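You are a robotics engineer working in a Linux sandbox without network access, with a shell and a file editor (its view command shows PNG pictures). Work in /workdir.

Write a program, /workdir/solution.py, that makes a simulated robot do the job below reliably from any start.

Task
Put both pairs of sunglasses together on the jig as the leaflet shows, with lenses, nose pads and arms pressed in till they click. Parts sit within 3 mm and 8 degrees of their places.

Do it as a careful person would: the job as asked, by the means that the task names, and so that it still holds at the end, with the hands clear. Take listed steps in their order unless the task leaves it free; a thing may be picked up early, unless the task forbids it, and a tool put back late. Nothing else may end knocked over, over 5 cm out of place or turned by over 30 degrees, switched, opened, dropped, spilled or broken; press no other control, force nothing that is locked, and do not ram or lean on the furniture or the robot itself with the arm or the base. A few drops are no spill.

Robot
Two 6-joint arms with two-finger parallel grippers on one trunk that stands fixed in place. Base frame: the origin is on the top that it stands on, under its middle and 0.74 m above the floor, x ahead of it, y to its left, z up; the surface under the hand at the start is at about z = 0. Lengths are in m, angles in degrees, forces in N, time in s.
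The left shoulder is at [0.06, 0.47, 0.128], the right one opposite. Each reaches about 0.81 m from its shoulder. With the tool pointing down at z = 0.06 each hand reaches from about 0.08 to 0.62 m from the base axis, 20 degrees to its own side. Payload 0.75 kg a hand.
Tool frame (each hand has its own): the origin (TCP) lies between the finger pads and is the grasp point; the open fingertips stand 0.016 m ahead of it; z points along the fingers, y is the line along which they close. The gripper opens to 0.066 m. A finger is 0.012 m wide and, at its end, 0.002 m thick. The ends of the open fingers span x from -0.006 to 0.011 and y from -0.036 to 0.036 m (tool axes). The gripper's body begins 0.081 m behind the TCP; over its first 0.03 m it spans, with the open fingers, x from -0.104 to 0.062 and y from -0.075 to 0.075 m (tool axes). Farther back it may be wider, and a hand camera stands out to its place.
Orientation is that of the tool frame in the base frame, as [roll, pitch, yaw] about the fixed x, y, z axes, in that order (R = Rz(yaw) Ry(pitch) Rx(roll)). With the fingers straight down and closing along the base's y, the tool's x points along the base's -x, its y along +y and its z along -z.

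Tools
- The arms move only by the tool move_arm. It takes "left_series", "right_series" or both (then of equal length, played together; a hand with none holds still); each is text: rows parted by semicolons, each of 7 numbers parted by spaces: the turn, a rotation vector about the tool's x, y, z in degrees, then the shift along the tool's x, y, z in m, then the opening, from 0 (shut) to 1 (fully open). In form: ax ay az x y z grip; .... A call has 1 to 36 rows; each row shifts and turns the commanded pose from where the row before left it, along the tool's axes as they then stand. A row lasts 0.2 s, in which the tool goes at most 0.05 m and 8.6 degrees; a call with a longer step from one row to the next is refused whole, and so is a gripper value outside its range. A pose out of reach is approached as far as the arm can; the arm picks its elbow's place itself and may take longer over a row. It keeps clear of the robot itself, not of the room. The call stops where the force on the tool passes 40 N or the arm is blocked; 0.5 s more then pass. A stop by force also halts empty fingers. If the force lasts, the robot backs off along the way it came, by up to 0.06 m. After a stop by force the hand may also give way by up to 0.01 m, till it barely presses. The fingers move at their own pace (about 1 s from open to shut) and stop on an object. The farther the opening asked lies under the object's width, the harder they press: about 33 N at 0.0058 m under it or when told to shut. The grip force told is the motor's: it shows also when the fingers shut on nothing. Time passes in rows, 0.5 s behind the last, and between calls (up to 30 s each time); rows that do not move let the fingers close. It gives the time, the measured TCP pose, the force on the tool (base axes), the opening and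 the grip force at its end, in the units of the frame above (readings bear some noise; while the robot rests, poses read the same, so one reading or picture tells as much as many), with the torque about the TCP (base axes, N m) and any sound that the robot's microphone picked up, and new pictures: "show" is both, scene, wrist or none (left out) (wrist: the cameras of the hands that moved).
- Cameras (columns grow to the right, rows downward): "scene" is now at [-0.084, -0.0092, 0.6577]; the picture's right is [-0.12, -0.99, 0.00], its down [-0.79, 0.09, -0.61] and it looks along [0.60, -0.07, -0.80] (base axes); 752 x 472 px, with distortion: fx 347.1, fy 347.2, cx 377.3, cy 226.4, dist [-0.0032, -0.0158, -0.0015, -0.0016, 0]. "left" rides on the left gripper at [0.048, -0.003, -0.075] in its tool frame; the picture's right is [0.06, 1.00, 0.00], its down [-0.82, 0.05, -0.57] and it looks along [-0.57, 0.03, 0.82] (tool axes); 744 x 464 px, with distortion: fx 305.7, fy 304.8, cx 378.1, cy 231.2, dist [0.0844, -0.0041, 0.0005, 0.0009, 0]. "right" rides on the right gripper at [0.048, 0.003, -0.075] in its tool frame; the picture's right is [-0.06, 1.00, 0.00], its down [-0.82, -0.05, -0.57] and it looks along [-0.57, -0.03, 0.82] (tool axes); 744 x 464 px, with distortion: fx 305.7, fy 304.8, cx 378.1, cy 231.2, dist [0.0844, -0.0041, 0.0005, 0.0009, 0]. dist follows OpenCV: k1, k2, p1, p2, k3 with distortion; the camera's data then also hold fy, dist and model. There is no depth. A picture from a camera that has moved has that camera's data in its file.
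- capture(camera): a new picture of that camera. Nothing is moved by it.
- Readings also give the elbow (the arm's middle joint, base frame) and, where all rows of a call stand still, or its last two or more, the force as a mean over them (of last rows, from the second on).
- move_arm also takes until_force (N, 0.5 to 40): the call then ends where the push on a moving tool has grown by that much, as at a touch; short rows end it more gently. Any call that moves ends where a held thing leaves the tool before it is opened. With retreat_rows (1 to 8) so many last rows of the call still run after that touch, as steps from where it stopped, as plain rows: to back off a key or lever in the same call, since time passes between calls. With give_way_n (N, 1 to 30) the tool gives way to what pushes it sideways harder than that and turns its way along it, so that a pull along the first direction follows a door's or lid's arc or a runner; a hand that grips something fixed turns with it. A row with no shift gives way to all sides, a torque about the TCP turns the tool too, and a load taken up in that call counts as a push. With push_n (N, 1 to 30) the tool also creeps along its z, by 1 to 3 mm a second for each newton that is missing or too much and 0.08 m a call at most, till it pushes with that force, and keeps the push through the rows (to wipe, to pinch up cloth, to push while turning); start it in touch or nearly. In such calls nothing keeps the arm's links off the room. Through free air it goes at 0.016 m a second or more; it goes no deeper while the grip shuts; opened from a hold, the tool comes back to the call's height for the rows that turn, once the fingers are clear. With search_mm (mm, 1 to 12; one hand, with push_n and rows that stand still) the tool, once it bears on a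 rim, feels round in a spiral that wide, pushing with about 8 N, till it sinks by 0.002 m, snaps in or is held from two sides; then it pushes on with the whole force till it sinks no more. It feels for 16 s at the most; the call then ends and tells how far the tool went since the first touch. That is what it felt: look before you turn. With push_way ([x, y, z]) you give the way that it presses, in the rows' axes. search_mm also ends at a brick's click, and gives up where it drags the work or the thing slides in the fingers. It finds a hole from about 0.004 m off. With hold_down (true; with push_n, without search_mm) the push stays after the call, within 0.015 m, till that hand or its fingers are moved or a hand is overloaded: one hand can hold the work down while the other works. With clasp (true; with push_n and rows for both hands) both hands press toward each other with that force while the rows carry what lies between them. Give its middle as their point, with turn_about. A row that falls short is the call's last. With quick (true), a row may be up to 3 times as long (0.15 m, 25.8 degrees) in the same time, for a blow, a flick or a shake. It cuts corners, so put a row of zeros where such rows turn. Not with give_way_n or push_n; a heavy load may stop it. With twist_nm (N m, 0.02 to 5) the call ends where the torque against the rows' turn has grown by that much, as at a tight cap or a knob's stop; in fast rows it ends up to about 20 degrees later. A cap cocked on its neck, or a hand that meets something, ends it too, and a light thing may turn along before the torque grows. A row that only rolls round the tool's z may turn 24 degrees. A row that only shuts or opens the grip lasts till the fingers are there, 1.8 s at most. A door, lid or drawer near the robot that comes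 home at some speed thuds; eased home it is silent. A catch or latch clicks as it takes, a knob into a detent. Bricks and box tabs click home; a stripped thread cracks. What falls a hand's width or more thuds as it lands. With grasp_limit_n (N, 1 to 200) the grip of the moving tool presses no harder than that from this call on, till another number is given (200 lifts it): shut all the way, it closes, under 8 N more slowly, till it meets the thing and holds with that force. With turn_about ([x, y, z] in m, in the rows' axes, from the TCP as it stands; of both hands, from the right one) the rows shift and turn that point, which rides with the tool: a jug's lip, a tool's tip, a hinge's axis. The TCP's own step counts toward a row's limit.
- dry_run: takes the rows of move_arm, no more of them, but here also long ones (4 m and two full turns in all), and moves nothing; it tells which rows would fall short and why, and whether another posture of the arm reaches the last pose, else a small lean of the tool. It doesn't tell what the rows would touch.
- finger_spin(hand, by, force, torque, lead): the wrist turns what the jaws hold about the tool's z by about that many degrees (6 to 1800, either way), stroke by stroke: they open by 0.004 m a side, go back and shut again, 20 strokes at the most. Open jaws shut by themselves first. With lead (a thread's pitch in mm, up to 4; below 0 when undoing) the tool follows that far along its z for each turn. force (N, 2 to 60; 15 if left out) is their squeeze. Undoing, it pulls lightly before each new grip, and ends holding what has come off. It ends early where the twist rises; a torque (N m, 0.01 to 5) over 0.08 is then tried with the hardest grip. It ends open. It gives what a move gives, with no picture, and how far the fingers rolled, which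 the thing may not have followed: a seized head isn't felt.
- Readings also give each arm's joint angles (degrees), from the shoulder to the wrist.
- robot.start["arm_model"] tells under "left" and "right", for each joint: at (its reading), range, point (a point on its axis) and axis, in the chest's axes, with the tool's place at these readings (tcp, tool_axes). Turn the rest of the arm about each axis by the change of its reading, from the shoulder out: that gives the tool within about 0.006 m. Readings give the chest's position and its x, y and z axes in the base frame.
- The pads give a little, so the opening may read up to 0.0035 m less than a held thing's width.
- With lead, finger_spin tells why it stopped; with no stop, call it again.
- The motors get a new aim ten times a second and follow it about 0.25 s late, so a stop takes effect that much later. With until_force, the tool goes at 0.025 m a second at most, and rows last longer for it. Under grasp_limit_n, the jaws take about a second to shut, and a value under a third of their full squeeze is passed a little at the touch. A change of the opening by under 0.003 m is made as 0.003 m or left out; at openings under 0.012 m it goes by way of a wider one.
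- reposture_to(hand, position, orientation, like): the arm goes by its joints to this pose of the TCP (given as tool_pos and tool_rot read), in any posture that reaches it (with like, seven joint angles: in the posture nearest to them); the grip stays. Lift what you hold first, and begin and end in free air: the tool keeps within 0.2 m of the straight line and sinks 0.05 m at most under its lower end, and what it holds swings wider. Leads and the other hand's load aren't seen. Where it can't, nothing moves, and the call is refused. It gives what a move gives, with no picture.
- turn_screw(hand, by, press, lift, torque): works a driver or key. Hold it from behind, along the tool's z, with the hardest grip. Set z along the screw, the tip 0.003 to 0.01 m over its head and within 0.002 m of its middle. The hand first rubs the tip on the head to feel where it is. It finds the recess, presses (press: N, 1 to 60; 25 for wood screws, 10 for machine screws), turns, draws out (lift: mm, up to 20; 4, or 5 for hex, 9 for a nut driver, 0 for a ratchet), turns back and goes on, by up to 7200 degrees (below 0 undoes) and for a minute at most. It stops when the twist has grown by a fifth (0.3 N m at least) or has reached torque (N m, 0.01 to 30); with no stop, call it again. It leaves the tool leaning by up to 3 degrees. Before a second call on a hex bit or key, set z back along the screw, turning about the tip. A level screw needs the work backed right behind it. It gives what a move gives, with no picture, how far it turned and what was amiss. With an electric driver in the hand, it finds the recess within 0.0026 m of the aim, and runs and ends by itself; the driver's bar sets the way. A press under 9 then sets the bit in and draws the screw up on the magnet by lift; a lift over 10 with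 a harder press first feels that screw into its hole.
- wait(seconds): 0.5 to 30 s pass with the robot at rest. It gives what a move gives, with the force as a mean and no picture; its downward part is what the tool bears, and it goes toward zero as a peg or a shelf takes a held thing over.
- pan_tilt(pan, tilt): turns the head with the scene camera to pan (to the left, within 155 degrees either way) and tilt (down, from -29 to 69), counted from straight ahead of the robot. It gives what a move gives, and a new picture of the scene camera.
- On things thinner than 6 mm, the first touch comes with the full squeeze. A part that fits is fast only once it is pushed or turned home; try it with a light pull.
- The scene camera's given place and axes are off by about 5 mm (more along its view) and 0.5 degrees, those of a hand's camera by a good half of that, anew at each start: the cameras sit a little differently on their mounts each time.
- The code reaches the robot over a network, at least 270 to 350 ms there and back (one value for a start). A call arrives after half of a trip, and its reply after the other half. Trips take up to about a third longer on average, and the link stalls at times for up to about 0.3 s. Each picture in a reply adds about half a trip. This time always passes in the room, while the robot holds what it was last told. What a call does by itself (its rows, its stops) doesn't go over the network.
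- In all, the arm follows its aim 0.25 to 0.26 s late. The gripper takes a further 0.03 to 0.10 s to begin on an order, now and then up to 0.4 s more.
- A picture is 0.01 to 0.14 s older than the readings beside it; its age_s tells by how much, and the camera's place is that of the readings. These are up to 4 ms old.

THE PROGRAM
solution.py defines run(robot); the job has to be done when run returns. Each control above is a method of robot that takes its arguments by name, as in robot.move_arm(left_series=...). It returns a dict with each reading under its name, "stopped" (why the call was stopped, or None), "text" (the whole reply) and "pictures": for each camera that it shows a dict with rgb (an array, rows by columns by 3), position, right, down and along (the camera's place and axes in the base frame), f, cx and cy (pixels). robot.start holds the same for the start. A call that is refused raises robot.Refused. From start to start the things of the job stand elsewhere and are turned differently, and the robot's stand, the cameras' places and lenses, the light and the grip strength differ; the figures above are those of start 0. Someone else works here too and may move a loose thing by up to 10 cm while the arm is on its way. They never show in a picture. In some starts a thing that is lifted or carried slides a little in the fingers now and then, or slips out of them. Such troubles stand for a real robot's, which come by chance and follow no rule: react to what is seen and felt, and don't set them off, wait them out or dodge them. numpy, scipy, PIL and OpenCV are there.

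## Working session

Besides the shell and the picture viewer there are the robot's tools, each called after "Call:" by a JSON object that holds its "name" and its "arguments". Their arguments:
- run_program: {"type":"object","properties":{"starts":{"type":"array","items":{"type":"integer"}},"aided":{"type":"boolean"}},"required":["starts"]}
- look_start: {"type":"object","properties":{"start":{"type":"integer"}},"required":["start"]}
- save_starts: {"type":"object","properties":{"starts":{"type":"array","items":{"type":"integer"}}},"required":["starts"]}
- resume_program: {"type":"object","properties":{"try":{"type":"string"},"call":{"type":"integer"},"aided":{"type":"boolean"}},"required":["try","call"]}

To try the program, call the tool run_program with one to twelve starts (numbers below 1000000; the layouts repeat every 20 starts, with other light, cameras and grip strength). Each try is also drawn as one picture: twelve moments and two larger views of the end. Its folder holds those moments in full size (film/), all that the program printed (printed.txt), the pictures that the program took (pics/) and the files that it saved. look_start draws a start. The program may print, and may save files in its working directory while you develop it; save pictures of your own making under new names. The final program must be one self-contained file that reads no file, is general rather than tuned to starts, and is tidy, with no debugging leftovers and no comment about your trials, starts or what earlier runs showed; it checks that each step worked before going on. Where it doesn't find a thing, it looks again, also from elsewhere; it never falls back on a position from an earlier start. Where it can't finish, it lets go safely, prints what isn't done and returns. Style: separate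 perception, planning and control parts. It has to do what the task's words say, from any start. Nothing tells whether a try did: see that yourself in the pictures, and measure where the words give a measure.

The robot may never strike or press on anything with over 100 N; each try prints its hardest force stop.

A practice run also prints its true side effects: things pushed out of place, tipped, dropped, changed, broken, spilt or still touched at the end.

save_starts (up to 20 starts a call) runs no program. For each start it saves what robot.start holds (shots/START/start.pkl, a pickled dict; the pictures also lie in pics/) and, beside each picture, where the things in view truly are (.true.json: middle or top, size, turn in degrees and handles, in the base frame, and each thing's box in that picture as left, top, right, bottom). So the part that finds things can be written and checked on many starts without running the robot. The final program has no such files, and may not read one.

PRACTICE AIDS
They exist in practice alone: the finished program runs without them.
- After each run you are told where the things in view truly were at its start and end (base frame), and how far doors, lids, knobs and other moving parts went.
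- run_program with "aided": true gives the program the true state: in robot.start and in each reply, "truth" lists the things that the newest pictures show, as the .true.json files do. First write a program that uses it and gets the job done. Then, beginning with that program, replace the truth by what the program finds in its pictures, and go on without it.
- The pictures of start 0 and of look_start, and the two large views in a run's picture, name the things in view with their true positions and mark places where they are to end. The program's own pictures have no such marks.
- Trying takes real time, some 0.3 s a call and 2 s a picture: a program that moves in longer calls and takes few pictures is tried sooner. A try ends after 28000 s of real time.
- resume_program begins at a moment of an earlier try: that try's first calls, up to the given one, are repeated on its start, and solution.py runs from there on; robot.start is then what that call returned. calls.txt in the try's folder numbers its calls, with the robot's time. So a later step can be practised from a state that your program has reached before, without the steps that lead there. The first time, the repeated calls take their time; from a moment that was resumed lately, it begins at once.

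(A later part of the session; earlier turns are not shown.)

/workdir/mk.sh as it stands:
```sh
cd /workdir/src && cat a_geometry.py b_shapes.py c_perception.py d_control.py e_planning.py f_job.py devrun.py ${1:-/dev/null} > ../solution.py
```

```bash
cd /workdir && sed -n 1,380p src/f_job.py
```

```text
# ======================================================================================================
# The job
# ======================================================================================================

GOOD = 0.6            # the share of a shape's edges that must be found for it to count as seen
PUSHES = range(4, 45, 4)
HARDEST = 30.0        # no push is made harder once the force reads this much
STEPS = 24            # how many steps, failed ones included, one part may take


class Moved(Trouble):
    """The board or the jig is not where it was last seen."""


class Hopeless(Exception):
    """Nothing is left to try."""


def get_ready(hand):
    """Parks the hand clear of the work, and measures where its camera sits."""
    hand.grip = FULL_OPENING
    hand.move(hand.parking, pace=40)
    tries = []
    for pitch in (0, 25, -25):
        hand.move(hand.parking @ turn(y=-pitch))
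        tries.append(camera_mount(hand.picture(), hand.pose, hand.opening))
        if tries[-1][1] > 0.8:
            break
    hand.mount = max(tries, key=lambda found: found[1])[0]
    say('mount', hand.side, six(hand.mount), [t[1] for t in tries])  #dev


def scene_pictures(robot, x, y):
    """Pictures from the head: as it stands, and then turned to look at a place in several ways."""
    yield Picture(robot.capture(camera="scene")["pictures"]["scene"])
    pan = float(np.degrees(np.arctan2(y, x)))
    for pan, down in ((pan / 2, 55), (pan, 45), (pan, 65)):
        yield Picture(robot.pan_tilt(pan=pan, tilt=down)["pictures"]["scene"])


def find_on_table(robot, shapes, x, y, reach, name):
    """Where the jig or a board stands, within reach of a place, and the picture that shows it in one of these shapes."""
    for picture in scene_pictures(robot, x, y):
        for shape in shapes:
            guesses = scan(picture, shape, (x, y, 0), (reach, reach), np.arange(-60, 61, 4))
            fit = best_of([refine(picture, shape, guess, [8, 8, 2, 0.3, 0.3, 4], (4, 3, 2, 2)) for guess in guesses])
            say(' ', name, '%.2f' % fit.share, six(fit.pose))  #dev
            if fit.share > GOOD - 0.05:
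                return fit.pose, picture
    raise Hopeless(f"the {name} is nowhere to be seen")


def likeness(pair, board, picture):
    """How many of the parts on a board have this pair's colours."""
    return sum(picture.shows(part.colour, apply(board, part.tops + part.on_board)) for part in pair.parts)


class Fitter:
    """One hand putting one pair together. Board and jig are kept as this hand's camera last saw them."""

    def __init__(self, hand, pair, pairs, board, jig):
        self.hand, self.pair, self.pairs = hand, pair, pairs
        self.board, self.jig = board, jig
        self.bearings = False               # whether this hand has seen both since the scene camera did
        self.front = shift(*pair.nest)      # the front's pose on the jig
        self.part = None                    # the part in work
        self.gripped = self.held = None     # its pose in the tool frame, as gripped and as last seen
        self.planned = None                 # and as it was when its way to the jig was planned
        self.felt = None                    # the height of its place, once a touch has shown it
        self.barred = []                    # the plans that have proved out of reach
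        self.misled = []                    # the places where it was looked for in vain
        self.laid = pose()                  # the turn that a round part is laid with
        self.clicks = 0                     # the clicks heard before this part
        self.drags = 0                      # how often it was slid since it was last held
        self.returning = False              # whether it is on its way back to the board

    # -- looking ---------------------------------------------------------------------------------------

    def picture(self):
        """A picture from the hand, in which a held part is measured anew and then left out."""
        picture = self.hand.picture()
        if self.part and self.part.state == "held":
            self.measure_held(picture)
            for body in self.part.kind.shape.hulls():
                picture.blind(apply(inv(self.hand.mount) @ self.held, body))
        return picture

    def holds(self):
        return abs(self.hand.opening + 1 - self.part.kind.width) < 2.5

    def measure_held(self, picture):
        kind, tool = self.part.kind, self.hand.pose
        if not self.holds():
            raise Trouble(f"the {kind.name} is not between the fingers")
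        fit, slid = in_fingers(picture, kind.shape, tool, self.gripped, kind.play, kind.swing)
        if kind not in (PAD, ARM) and fit.share > GOOD and np.linalg.norm(self.held_off()) < 14:
            return                          # this near, the edges of its seat would mislead a finer measure
        if slid.share > GOOD and slid.share > fit.share + 0.08 and slid.count > fit.count + 4:
            say('   SLID', fit.share, fit.count, slid.share, slid.count, six(inv(self.gripped) @ inv(tool) @ slid.pose))  #dev
            fit, self.gripped = slid, inv(tool) @ slid.pose
        note('held', picture, kind.shape, fit, tool @ self.gripped, self.hand)  #dev
        if fit.share > GOOD:
            self.held = inv(tool) @ fit.pose

    def find(self, picture, shapes, guess, doubt, name):
        """The pose of the board or the jig, within doubt mm of the guess: with its load, or else bare."""
        fit = Fit(guess)
        for shape in shapes:
            if fit.share < GOOD - 0.05:
                fit = best_of([fit, locate(picture, shape, guess, max(doubt, 4), (doubt / 10) ** 2)])
                if fit.share < GOOD + 0.1 and doubt < 30:
                    fit = best_of([fit, locate(picture, shape, guess, min(3 * doubt, 30))])
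                note(name, picture, shape, fit, guess, self.hand)  #dev
        if fit.share < GOOD - 0.1 or fit.count < 40:
            raise Moved(f"the {name} is not where it was")
        return fit.pose

    def see_board(self, picture, doubt):
        self.board = self.find(picture, (self.pair.board(), board_shape()), self.board, doubt, "board")

    def see_jig(self, picture, doubt):
        self.jig = self.find(picture, (loaded_jig(self.pairs), bare_jig(self.pairs)), self.jig, doubt, "jig")

    def see_surroundings(self, picture, doubt):
        """Sees the board and the jig anew, if they are near a loose part."""
        for see, thing, size in ((self.see_board, self.board, (150, 150)), (self.see_jig, self.jig, (115, 235))):
            if (np.abs(apply(inv(thing), self.part.lies[:3, 3])[:2]) < size).all():
                with contextlib.suppress(Moved):
                    see(picture, doubt)

    def is_the_part(self, picture, fit):
        """Whether a fit shows the part in work, and not its twin or something of its shape."""
        part = self.part
        twins = [self.whereabouts(other) for other in self.pair.parts if other.kind is part.kind and other is not part]
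        return (fit.share > GOOD and all(np.linalg.norm(gap(twin, fit.pose)[:2]) > 20 for twin in twins)
                and (part.kind is ARM or picture.shows(part.colour, apply(fit.pose, part.tops))))

    def see_source(self, doubt):
        """Looks at the part that is to be picked up, and gives its pose."""
        picture, part = self.picture(), self.part
        if part.state == "on board":
            self.see_board(picture, doubt)
            shape = Shape().add(part.kind.shape).behind(board_shape(), -part.on_board)
            spread = [2, 2, 0.2, 0.2, 0.2, 2] if part.kind in (FRONT, LENS) else [0.3, 0.3, 0.1, 0.3, 0.25, 1]
            guess = self.whereabouts(part) @ turn(y=RACK_LEAN * (part.kind is ARM))
            fit = refine(picture, shape, guess, spread)
            note('part', picture, shape, fit, guess, self.hand)  #dev
            if fit.share > GOOD:
                return fit.pose
            part.state, part.lies, doubt = "loose", guess, 15
        elif doubt >= 15:
            self.see_surroundings(picture, doubt)
        fit = locate(picture, part.kind.shape, part.lies, max(doubt, 4))
        note('loose', picture, part.kind.shape, fit, part.lies, self.hand)  #dev
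        if not (self.is_the_part(picture, fit) if doubt >= 15 else fit.share > GOOD):
            part.state = "lost"
            self.misled.append(part.lies)
            raise Trouble(f"the {part.kind.name} is not where it was")
        part.lies = fit.pose
        return fit.pose

    def spot(self, picture, x, y, reach):
        """Searches a picture for the lost part, within reach of a place, and tells whether it shows."""
        part, shape = self.part, self.part.kind.shape
        yaws = [0] if part.kind is LENS else np.arange(-180, 180, 6)
        guesses = [guess for level in (-5, 10, 25)
                   for guess in scan(picture, shape, (x, y, self.board[2, 3] + level), (reach, reach), yaws)
                   if picture.shows(part.colour, apply(guess, part.tops))]
        fits = [fit for fit in (locate(picture, shape, guess, 12) for guess in guesses) if self.is_the_part(picture, fit)]
        fresh = [fit for fit in fits if all(distance(fit.pose, place) > 20 for place in self.misled)]
        note('spot', picture, shape, best_of(fresh or fits or [Fit(part.lies)]), part.lies, self.hand)  #dev
        if fits:
            part.state, part.lies = "loose", best_of(fresh or fits).pose
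        return bool(fits)

    def whereabouts(self, part):
        """Where a part of this pair is taken to be."""
        if part.state == "on board":
            return self.board @ shift(*part.on_board)
        return self.jig @ self.front @ shift(*part.on_front) if part.state in ("laid", "mounted") else part.lies

    def place(self):
        """The pose that the part is to have."""
        return self.board @ shift(*self.part.on_board) if self.returning else self.jig @ self.front @ shift(*self.part.on_front)

    def see_target(self, doubt):
        """Looks at where the part is to go: as a rule, at the jig and at the front on it."""
        picture = self.picture()
        if self.returning:
            self.see_board(picture, doubt)
            return picture
        self.see_jig(picture, doubt)
        if self.part.state == "held" and self.swung():
            raise Trouble(f"the {self.part.kind.name} has swung in the fingers")
        if self.part is not self.pair.front:
            guess = self.jig @ shift(*self.front[:2, 3], NEST_Z) @ turn(z=heading(self.front))
            fit = refine(picture, self.pair.glasses(), guess, [0.4, 0.4, 0.15, 0.1, 0.1, 0.3], (3, 2, 2))
            note('front', picture, self.pair.glasses(), fit, self.jig @ shift(*self.pair.nest), self.hand)  #dev
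            if fit.share > GOOD:
                self.front = inv(self.jig) @ fit.pose
        if self.part.kind is ARM and doubt <= 3:
            fit = refine(picture, socket_shape(), self.place(), [0.3, 0.3, 0.15, 0.02, 0.02, 0.05], (3, 2, 2))
            note('socket', picture, socket_shape(), fit, self.place(), self.hand)  #dev
            if fit.share > GOOD:
                self.front = inv(self.jig) @ fit.pose @ shift(*-self.part.on_front)
            if self.felt is not None and self.part.state == "held":      # a touch tells the distance better
                sight = self.place()[:3, 3] + TENON * UP - picture.pose[:3, 3]
                say('   felt', '%.2f' % (self.felt - self.place()[2, 3]))  #dev
                self.jig = shift(*sight * np.clip(self.felt - self.place()[2, 3], -3, 3) / sight[2]) @ self.jig
        return picture

    def see_laid(self):
        """Looks at the part that was let go of, and gives its pose relative to its place."""
        picture, kind = self.see_target(5), self.part.kind
        fit = locate(picture, kind.shape, self.place() @ shift(z=1), 3)
        for doubt in (10, 22):
            if fit.share < GOOD + 0.1:
                fit = best_of([fit, locate(picture, kind.shape, self.place() @ shift(z=3), doubt)])
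        note('placed', picture, kind.shape, fit, self.place(), self.hand)  #dev
        if fit.share < GOOD:
            self.part.state, self.part.lies = "lost", self.place()
            raise Trouble(f"the {kind.name} is not at its place")
        return inv(self.place()) @ fit.pose

    def out_of_nest(self, picture):
        """Fits the glasses and the jig under them apart, on one level, and tells whether they disagree."""
        self.see_jig(picture, 15)
        nest, rims = self.jig @ shift(*self.pair.nest), np.outer((-1, 1), (0, RIM_Y, 0))
        under = lying(picture, Shape().add(bare_jig(self.pairs), -self.pair.nest), nest)
        glasses = lying(picture, self.pair.glasses(), nest)
        aside = np.linalg.norm(apply(under.pose, rims) - apply(glasses.pose, rims), axis=1).max()
        note('bare', picture, Shape().add(bare_jig(self.pairs), -self.pair.nest), under, nest, self.hand)  #dev
        note('seat', picture, self.pair.glasses(), glasses, nest, self.hand)  #dev
        say('   seat %.1f %.2f %.2f' % (aside, under.share, glasses.share))  #dev
        return aside > 2 or min(under.share, glasses.share) < GOOD - 0.05

    def view(self, place, height):
        """Takes the hand to where it looks down on a place, and gives its picture."""
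        self.travel(*[place @ tips_at(x, 0, height + z) for z in (0, 40, 80) for x in (-45, -10, -90)])
        return self.picture()

    def get_bearings(self):
        """A first look at the jig and at the board, from well above."""
        self.see_jig(self.view(self.jig @ shift(y=self.pair.nest[1]), 130), 30)
        if self.pair.those("on board"):
            self.see_board(self.view(self.board, 190), 30)
        self.bearings = True

    def look_round(self):
        """Finds the jig and the board anew with the scene camera."""
        robot, self.bearings = self.hand.robot, False
        self.travel(self.hand.parking)
        self.jig, _ = find_on_table(robot, (loaded_jig(self.pairs), bare_jig(self.pairs)), *self.jig[:2, 3], 140, "jig")
        with contextlib.suppress(Hopeless):                 # parts that lie askew can hide too much of it
            self.board, _ = find_on_table(robot, (self.pair.board(), board_shape()), *self.board[:2, 3], 140, "board")

    # -- moving ----------------------------------------------------------------------------------------

    def obstacles(self, but=None):
        return standing_arms(self.pair, self.board, self.pairs, self.jig, but)

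    def boxes(self):
        """Boxes that cover the hand, and what it holds or else the gap between its fingers."""
        if not (self.part and self.part.state == "held"):
            return np.vstack([hand_boxes(self.hand.grip), hand_boxes(0)])
        points = apply(self.held, np.vstack(self.part.kind.shape.hulls()))
        return np.vstack([hand_boxes(self.part.kind.width), np.c_[points.min(0), points.max(0)].ravel()])

    def travel(self, *goals):
        """Goes to the first of these poses that there is a way to, and gives its number."""
        hand = self.hand
        for number, goal in enumerate(goals):
            for corners in itertools.islice(plan_ways(hand.pose, goal, self.boxes(), hand.linkage, self.obstacles()), 40):
                short = hand.falls_short(corners)
                if not short:
                    hand.move(*corners)
                    if hand.astray():
                        say('astray')  #dev
                        hand.renew_aim()
                    return number
                if short == [len(corners) - 1] and goal is not goals[-1]:
                    break
        raise OutOfReach("there is no way to a pose")

    def stand_off(self, goal, least):
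        """Goes to where the hand can first look at a goal, and gives how far back along the fingers that is."""
        ways = standoffs(goal, least, self.boxes(), self.obstacles())
        return ways[self.travel(*[backed(goal, way) for way in ways])]

    def approach(self, goal, look, ways):
        """Comes in along the fingers to a goal, with a look from each of these distances; a look gives the goal anew."""
        first = self.stand_off(goal, ways[0])
        goal = look(15)
        for way in ways if first > ways[0] + 30 else ways[1:]:
            self.hand.slide(backed(goal, way), pace=25)
            goal = look(6)
        return goal

    def over(self, height, x=0.0):
        """The tool's pose that has the held part so high over its place."""
        return self.place() @ shift(x, 0, height) @ self.laid @ inv(self.held)

    def held_off(self):
        """The held part's offset from its place."""
        return apply(inv(self.place()) @ self.hand.pose, self.held[:3, 3])

    def sunk_in(self, height):
        """Whether the held part is less than so high over its place."""
        off = self.held_off()
        if np.linalg.norm(off[:2]) > 4:
            raise Trouble(f"the {self.part.kind.name} has strayed from its place")
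        return off[2] < height

    def bring(self, clear):
        """Carries the held part nearly to its place, with looks on the way in."""
        def look(doubt):
            self.see_target(doubt)
            return self.over(clear)

        if self.part.kind is ARM:
            self.travel(*[self.over(clear + 22, x) for x in (-62, -50, -38)])
            look(15)
            self.hand.slide(self.over(clear + 16, -22), pace=20)
            look(6)
            self.hand.slide(self.over(clear + 10))
            look(4)
        else:
            self.approach(self.over(clear), look, (VIEW - 15, 18))
        self.hand.slide(self.over(clear + 4))
        self.hand.settle(self.over(clear), self.held[:3, 3], 1.0, (0.5, 3), rounds=5)

    def hover(self, clear, across, x=0.0):
        """Steers the held part till a picture shows it just over its place."""
        for tolerance in across + np.array([0.1, 0.15, 0.25, 0.4, 0.6]):
            self.see_target(3)
            aside, height = self.hand.miss(self.over(clear, x), self.held[:3, 3])
            say('   miss', aside, '%.2f' % height)  #dev
            if np.linalg.norm(aside) < tolerance and -0.5 < height < 2.2:
                return
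            aside = self.hand.settle(self.over(clear, x), self.held[:3, 3], across, (0, 1.8), rounds=10)
        if aside > 1.2:
            raise Trouble(f"the {self.part.kind.name} does not come to rest over its place")

    def lower(self, rim, sunk, across):
        """Lets the held part down till it has sunk past the rim of its socket, or the top of its peg."""
        hand = self.hand
        for x in (0, 0, 0, 0.8, -0.8, 1.5, -1.5):
            self.hover(rim + 1.2, across, x)
            hand.sink(self.held[:3, 3], self.place()[2, 3] + sunk - 0.7)
            touched = apply(hand.pose, self.held[:3, 3])[2]
            say('   off', self.held_off())  #dev
            if self.sunk_in(sunk):
                return
            self.press(self.held[:3, 3], (3, 5), rim + 4)           # over the chamfer
            self.see_target(3)
            say('   off seen', self.held_off())  #dev
            if self.clicked() or self.sunk_in(sunk):
                return
            self.felt = touched - rim
            hand.relax()
            hand.settle(self.over(rim + 2), self.held[:3, 3], 1.5, (-0.5, 2.5), rounds=5)
        raise Trouble(f"the {self.part.kind.name} does not find its place")

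    def set_down(self, clear):
        self.bring(clear)
        self.hover(clear, 0.4)
        self.hand.sink(self.held[:3, 3], self.place()[2, 3])

    def let_go(self, back):
        """Opens the fingers and draws them back so far, and on with looks while an arm stands between them."""
        hand, part = self.hand, self.part
        hand.relax()
        part.state = "mounted" if self.clicked() else "laid"
        left = shift(z=self.held_off()[2]) @ self.laid @ inv(self.held)
        hand.set_grip(plan_release(hand.pose, self.obstacles(part)) if part.kind.standing else part.kind.release)
        hand.slide(backed(hand.pose, back))
        for back in range(back + 25, 150, 25):
            if all(room(hand.pose, hand_boxes(0), arm) > 12 for arm in arms_of(part, self.place())):
                return
            self.see_target(4)
```

```bash
cd /workdir && sed -n 381,740p src/f_job.py
```

```text
            hand.slide(backed(self.place() @ left, back))

    def clicked(self):
        return self.hand.clicks > self.clicks

    def press(self, point, forces=PUSHES, give=7.0):
        """Pushes down harder and harder till it clicks, unless the hand goes farther than the part can give."""
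        start = apply(self.hand.pose, point)
        for force in forces:
            if not self.clicked() and np.linalg.norm(self.hand.force) < HARDEST:
                if np.linalg.norm(apply(self.hand.pose, point) - start) > give:
                    raise Trouble(f"the {self.part.kind.name} gives way")
                self.hand.bear(point, -force * UP)
                say('   push', force, apply(inv(self.place()) @ self.hand.pose, point), self.hand.force)  #dev

    def touch(self, spot):
        """Shuts the fingers and sets their lowest corner down on a spot. Gives that corner."""
        hand = self.hand
        hand.set_grip(0)
        drop = hand.pose[2, :3] @ (TIP_NEAR - TIP_FAR)
        corner = TIPS + (TIP_FAR - TIP_NEAR) * [1, 0, 1] * np.clip(drop / 2, -0.5, 0.5)
        goal = pose(hand.pose[:3, :3], spot + UP) @ shift(*-corner)
        hand.slide(shift(z=5) @ goal)
        hand.settle(goal, corner, 1.2, (0.3, 4), rounds=8)
        hand.sink(corner, spot[2] - 1.5)
        return corner

    def press_with_fingertips(self, spot):
        self.press(self.touch(spot))
        self.hand.relax()
        if self.clicked():
            self.part.state = "mounted"
        self.hand.slide(backed(self.hand.pose, 30))

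    def drag(self, spot, way):
        """Slides a flat part along this way, with the fingertips resting on it."""
        hand = self.hand
        corner = self.touch(spot)
        goal = apply(hand.pose, corner) + way
        for _ in range(6):
            miss = (goal - apply(hand.pose, corner)) * [1, 1, 0]
            if np.linalg.norm(miss) < 0.5:
                break
            need = np.linalg.solve(hand.jacobian(corner)[:3, :3], miss)
            hand.lead(need + 1.4 * hand.friction(np.sign(need) * [1, 0, 1]) + hand.leaning())
        hand.relax()
        hand.slide(backed(hand.pose, 30))

    # -- the steps -------------------------------------------------------------------------------------

    def hunt(self):
        """Looks for a lost part: from the hand round where it was last known, and then from the head."""
        part, last = self.part, self.part.lies[:2, 3]
        self.hand.grip = FULL_OPENING
        for x, y in last + [(0, 0), (0, 130), (0, -130), (-120, 0), (120, 0)]:
            with contextlib.suppress(OutOfReach):
                if self.spot(self.view(shift(x, y, self.board[2, 3]), 190), x, y, 150):
                    break
        else:
            self.travel(self.hand.parking)
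            if not any(self.spot(picture, *last, 350) for picture in scene_pictures(self.hand.robot, *last)):
                raise Hopeless(f"the {part.kind.name} is nowhere to be seen")
        self.stand_off(shift(*part.lies[:3, 3]) @ tips_at(-15, 0, 0), VIEW + 20)
        self.see_source(20)
        for other in self.pair.parts:       # the lenses are alike: one that has fallen on a free rim belongs there
            if other.kind is part.kind is LENS and other.state != "mounted":
                if slidable(inv(self.jig @ self.front @ shift(*other.on_front)) @ part.lies):
                    part.state, part.on_front, other.on_front = "laid", other.on_front, part.on_front
                    break

    def choose_grasp(self, where):
        """The best plan for the part that the robot can reach, with a margin to its own body if there is one."""
        hand, part = self.hand, self.part
        round_source = round_target = self.obstacles(part)
        if part.state == "loose":
            things = np.vstack([apply(self.board, self.pair.board().surface()), apply(self.jig, loaded_jig(self.pairs).surface())])
            near = things[np.linalg.norm(things - where[:3, 3], axis=1) < 110]
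            round_source = np.vstack([round_target, near[apply(inv(where), near)[:, 2] > 2]])
        plans = [(worth, plan) for worth, plan in plan_grasps(part, where, self.place(), hand.linkage, round_source, round_target)
                 if not any(np.allclose(plan, barred) for barred in self.barred)]
        for (grasp, taken, laid), margin in by_merit(plans):
            if hand.reaches(where @ taken @ grasp, VIEW, margin) and hand.reaches(self.place() @ laid @ grasp, VIEW, margin):
                say('   margin', margin, six(taken @ grasp))  #dev
                return grasp, taken, laid
        raise Hopeless(f"the {part.kind.name} cannot be reached")

    def choose_turn(self, target):
        """Plans how to lay the part down at a target, as it now lies in the fingers, and tells whether that can be done."""
        hand, grasp, self.planned = self.hand, inv(self.held), self.held
        for self.laid, margin in by_merit(plan_turns(self.part, grasp, target, hand.linkage, self.obstacles())):
            if hand.reaches(target @ self.laid @ grasp, VIEW, margin):
                say('   turn', margin, heading(self.laid))  #dev
                return True
        return False

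    def swung(self):
        """Whether the part has turned in the fingers so far that the plan for laying it no longer holds."""
        return tilt(inv(self.planned) @ self.held) > 9

    def take(self):
        """Shuts the fingers on the part where it is."""
        hand, part, kind = self.hand, self.part, self.part.kind
        where = self.whereabouts(part)
        plan = self.choose_grasp(where)
        grasp, self.laid = plan[1] @ plan[0], plan[2]
        hand.grip = kind.opening
        try:
            goal = self.approach(where @ grasp, lambda doubt: self.see_source(doubt) @ grasp, (VIEW, 26))
            hand.nudge(backed(goal, 18), TIPS)
            if hand.settle(backed(goal, 18), TIPS, 1.5, (-3, 4), rounds=6) > 3:
                raise Trouble(f"the hand does not come to rest over the {kind.name}")
            hand.nudge(backed(goal, 1.5), TIPS, pace=5)
            hand.settle(goal, TIPS, 1.2, (-0.3, 1.8), rounds=4)
            where = self.see_source(3)
            if hand.settle(where @ grasp, TIPS, 0.6, (-0.5, 0.7)) > 2:
                raise Trouble(f"the hand does not come to rest at the {kind.name}")
        except OutOfReach:
            self.barred.append(plan)
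            raise
        hand.relax(hold=3)
        self.gripped = self.held = self.planned = pinched(inv(hand.pose) @ where @ plan[1], kind)
        self.felt = None
        p0 = hand.pose  #dev
        hand.set_grip(0)
        say('   grip', hand.opening, six(inv(where @ grasp) @ p0), six(inv(p0) @ hand.pose))  #dev
        if not self.holds():
            raise Trouble(f"the fingers missed the {kind.name}")
        part.state, part.lies = "held", hand.pose @ self.held

    def pick(self):
        hand, part = self.hand, self.part
        self.take()
        if part.kind is ARM and distance(part.lies, self.board @ shift(*part.on_board)) < RACK_TOP - part.on_board[2]:
            return self.draw_out()
        hand.slide(shift(z=14) @ hand.pose, pace=5)
        self.picture()
        self.gripped = self.held
        hand.slide(backed(hand.pose, 45), pace=15)

    def draw_out(self):
        """Draws the held arm out of its rack. Leaning to the board's middle, it is least apt to jam and lift the board."""
        hand, start, slot = self.hand, self.hand.pose, self.hand.pose @ self.held @ shift(z=17)
        for lean in (1.5, 4, 6, 0):
            leant = slot @ turn(0.7 * lean * np.sign(self.part.on_board[1]), -lean) @ inv(slot) @ start
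            hand.slide(leant, pace=3)
            hand.slide(shift(*RACK_LIFT * (leant @ self.held)[:3, 2]) @ leant, pace=3)
            picture = self.picture()
            rack = locate(picture, board_shape(), shift(z=-10) @ hand.pose @ inv(start) @ self.board, 14)
            note('rack', picture, board_shape(), rack, self.board, hand)  #dev
            if rack.share < GOOD + 0.15 or rack.count < 60 or (inv(rack.pose) @ hand.pose @ self.held)[2, 3] > RACK_TOP:
                self.gripped = self.held
                return
            say('JAM')  #dev
            hand.slide(shift(z=3) @ start, pace=3)
        self.part.state = "on board"
        raise Trouble("the arm is stuck in its rack")

    def lay(self):
        """Takes the held part to its place, presses it in if it can be pressed so, and lets go."""
        hand, kind = self.hand, self.part.kind
        self.drags = 0
        if self.swung() and not self.choose_turn(self.place()):
            self.put_back()
        elif self.part is self.pair.front:
            self.set_down(2.5)
            self.let_go(20 if kind.standing else 40)
            if kind is not FRONT:           # with lenses in, it hides its nest from so near
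                self.part.state = "mounted"
        elif kind is LENS:
            tips = [tip + [0, side * LENS_RADIUS, 0] for tip in (TIP_FAR, TIP_NEAR) for side in (-1, 1)]
            clear = RIM_HEIGHT - LEDGE + 0.5 - np.clip(apply(inv(self.held), tips)[:, 2].min(), -8, 0)
            self.bring(clear)
            self.hover(clear, 0.45)
            self.let_go(25)
        elif kind is PAD:
            self.bring(6)
            self.lower(4.8, 2.8, 0.4)
            self.press(self.held[:3, 3], PUSHES[:8])
            self.let_go(25)
        else:
            self.bring(TENON + 1.2)
            self.lower(TENON, 4, 0.35)
            self.press_arm()

    def press_arm(self):
        """Presses the held arm into its socket, leaning it this way and that till it clicks."""
        hand = self.hand
        self.press(self.held[:3, 3])
        for lean in (0, 3, -3):
            if not self.clicked():
                hand.relax()
                self.see_target(3)
                hand.slide(self.place() @ shift(*self.held_off()) @ turn(y=lean) @ inv(self.held), pace=2)
                self.press(self.held[:3, 3])
        self.let_go(20)

    def finish(self):
        """Checks the part that was laid, and presses it home."""
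        part, off = self.part, self.see_laid()
        aside, height = np.linalg.norm(off[:2, 3]), off[2, 3]
        if part is self.pair.front and aside < 1.6 and apply(off, FRONT_ENDS)[:, 2].max() < 1.4:
            self.pair.seated = True
            self.front, part.state = shift(*self.pair.nest) @ shift(*off[:2, 3]) @ turn(z=heading(off)), "mounted"
        elif part.kind is LENS and aside < 1.9 and tilt(off) < 3:
            self.press_with_fingertips(apply(self.place(), (LENS_HEIGHT + 1.5) * UP))
        elif part.kind is LENS and slidable(off) and self.drags < 5:
            self.drags += 1
            self.drag(apply(self.place() @ off, LENS_HEIGHT * UP), -self.place()[:3, :2] @ off[:2, 3])
        elif part.kind is PAD and aside < 1.5 and height < 4 and tilt(off) < 8:
            self.press_with_fingertips(apply(self.place(), (PAD_HEIGHT + height) * UP))
        else:
            part.state, part.lies = "loose", self.place() @ off
            if part.kind is ARM and aside < 2.5 and height < 4:
                self.take()
                self.press_arm()

    def check_seat(self):
        """Looks whether the front still sits in its nest. If two looks show it out, it is the part in work again."""
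        pair = self.pair
        pair.seated = not all(self.out_of_nest(self.view(self.jig @ shift(*pair.nest), height)) for height in (120, 150))
        if not pair.seated:
            say('reseat')  #dev
            pair.join()
            self.start_on(pair.front)
            self.front = shift(*pair.nest)
            pair.front.state, pair.front.lies = "loose", self.place()

    def recover(self):
        """Gets the hand into free air after a mishap, with the part if it still has it."""
        hand, part = self.hand, self.part
        with contextlib.suppress(Trouble):
            hand.relax()
        if part.state == "held" and not self.holds():
            part.state, part.lies = "lost", hand.pose @ self.held
        ways = [shift(z=40) @ hand.pose, tips_at(*apply(hand.pose, TIPS) + 40 * UP, facing(hand.pose)),
                shift(*30 * (UP + hand.homeward(hand.pose))) @ hand.pose]
        if part.state != "held":
            hand.set_grip(min(max(hand.opening + 7, part.kind.release), FULL_OPENING))
            ways.insert(0, backed(hand.pose, 50))
        with contextlib.suppress(Trouble):
            hand.slide(next((way for way in ways if not hand.falls_short([way])), ways[0]), pace=10)
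        hand.renew_aim()

    def put_back(self):
        """Sets the held part down at its place on the board."""
        part, self.returning = self.part, True
        try:
            if not self.choose_turn(self.place()):
                raise Hopeless(f"the {part.kind.name} cannot be laid down")
            if part.kind is ARM:
                rim = RACK_TOP - part.on_board[2]
                self.bring(rim + 1.2)
                self.lower(rim, rim - 4.5, 0.5)
            else:
                self.set_down(4)
            height = self.held_off()[2]
            self.let_go(20)
        finally:
            if part.state != "held":
                part.state, part.lies = "on board" if height < 3 else "loose", self.place() @ shift(z=height)
            self.returning = False

    def start_on(self, part):
        self.part, self.barred, self.misled, self.clicks = part, [], [], self.hand.clicks
        self.pair.seated = False

    def fit(self, part):
        """Takes a part, step by step, from wherever it is to its place, and sees that the front has stayed in its nest."""
        self.start_on(part)
        say('==', self.pair.name, part.kind.name, part.on_front, self.hand.reply['time_s'])  #dev
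        steps = {"on board": self.pick, "loose": self.pick, "lost": self.hunt, "held": self.lay, "laid": self.finish,
                 "mounted": self.check_seat}
        trouble = None
        troubles = 0  #dev
        for _ in range(STEPS):
            if troubles > 4: break  #dev
            try:
                if trouble:
                    self.recover()
                if isinstance(trouble, Moved):
                    self.look_round()
                trouble = None
                if not self.bearings:
                    self.get_bearings()
                steps[self.part.state]()
                if self.pair.seated:
                    return say('   ->', self.part.state, self.hand.reply['time_s'])  #dev
                    return
                if self.part.state != "mounted": say('   ->', self.part.state, self.hand.reply['time_s'])  #dev
            except Trouble as mishap:
                say(f"{self.pair.name} {part.kind.name}: {mishap}")  #dev
                troubles += 1  #dev
                trouble = mishap
        raise Hopeless(f"the {self.part.kind.name} could not be fitted")

    def give_up(self):
        """Frees the hand of a part that it cannot fit."""
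        for _ in range(3):
            with contextlib.suppress(Trouble, Hopeless):
                self.recover()
                if self.part.state == "held":
                    self.put_back()
                return

    def park(self):
        for _ in range(3):
            with contextlib.suppress(Trouble):
                return self.travel(self.hand.parking)
            with contextlib.suppress(Trouble):
                self.recover()
        raise Hopeless(f"the {self.hand.side} hand cannot be got out of the way")

    def build(self, parts):
        """Fits these parts in their order. One that cannot be fitted is left out, but without the front there is no pair."""
        for part in parts:
            try:
                self.fit(part)
            except Hopeless as reason:
                print(f"The {self.pair.name} pair: {reason}.")
                self.give_up()
                if self.part is self.pair.front or part.state == "held":
                    break
        self.park()

    def inspect(self):
        """A last look at this pair, in case the work on the other one has shifted it."""
        self.bearings = False
        if self.pair.seated:
            self.build([self.pair.front])


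def run(robot):
    pairs = [Pair("tortoiseshell", "green", "orange", 1), Pair("coral", "blue", "white", -1)]
    hands, faults = [Hand(robot, "left"), Hand(robot, "right")], []
    try:
        for hand in hands:
            get_ready(hand)
        jig, _ = find_on_table(robot, [jig_shape()], 300, 0, 240, "jig")
        boards = [find_on_table(robot, [pairs[0].board()], 300, y, 270, "board") for y in (330, -330)]
        sides = max(((0, 1), (1, 0)), key=lambda sides: sum(likeness(pair, *boards[side]) for pair, side in zip(pairs, sides)))
        say('  likeness', [[likeness(pair, *board) for board in boards] for pair in pairs])  #dev
        fitters = [Fitter(hands[side], pair, pairs, boards[side][0], jig) for pair, side in zip(pairs, sides)]
        for fitter in fitters:
            fitter.build(fitter.pair.parts)
        fitters[0].inspect()
    except (Trouble, Hopeless) as reason:
        faults.append(str(reason))
    faults += [f"a {pair.name} {part.kind.name} is not fitted" for pair in pairs for part in pair.parts if part.state != "mounted"]
    faults += [f"the {pair.name} pair was not seen to sit in its nest" for pair in pairs if not pair.seated]
    print("Not done: " + "; ".join(faults) + "." if faults else "Both pairs are put together.")
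```

```bash
cd /workdir && cp -r src src_v11 && sh mk.sh && time python mock.py 3 | tail -3
```

```text
Both pairs are put together.
calls 443 time 863
real	0m20.000s
user	0m20.055s
sys	0m0.143s
```

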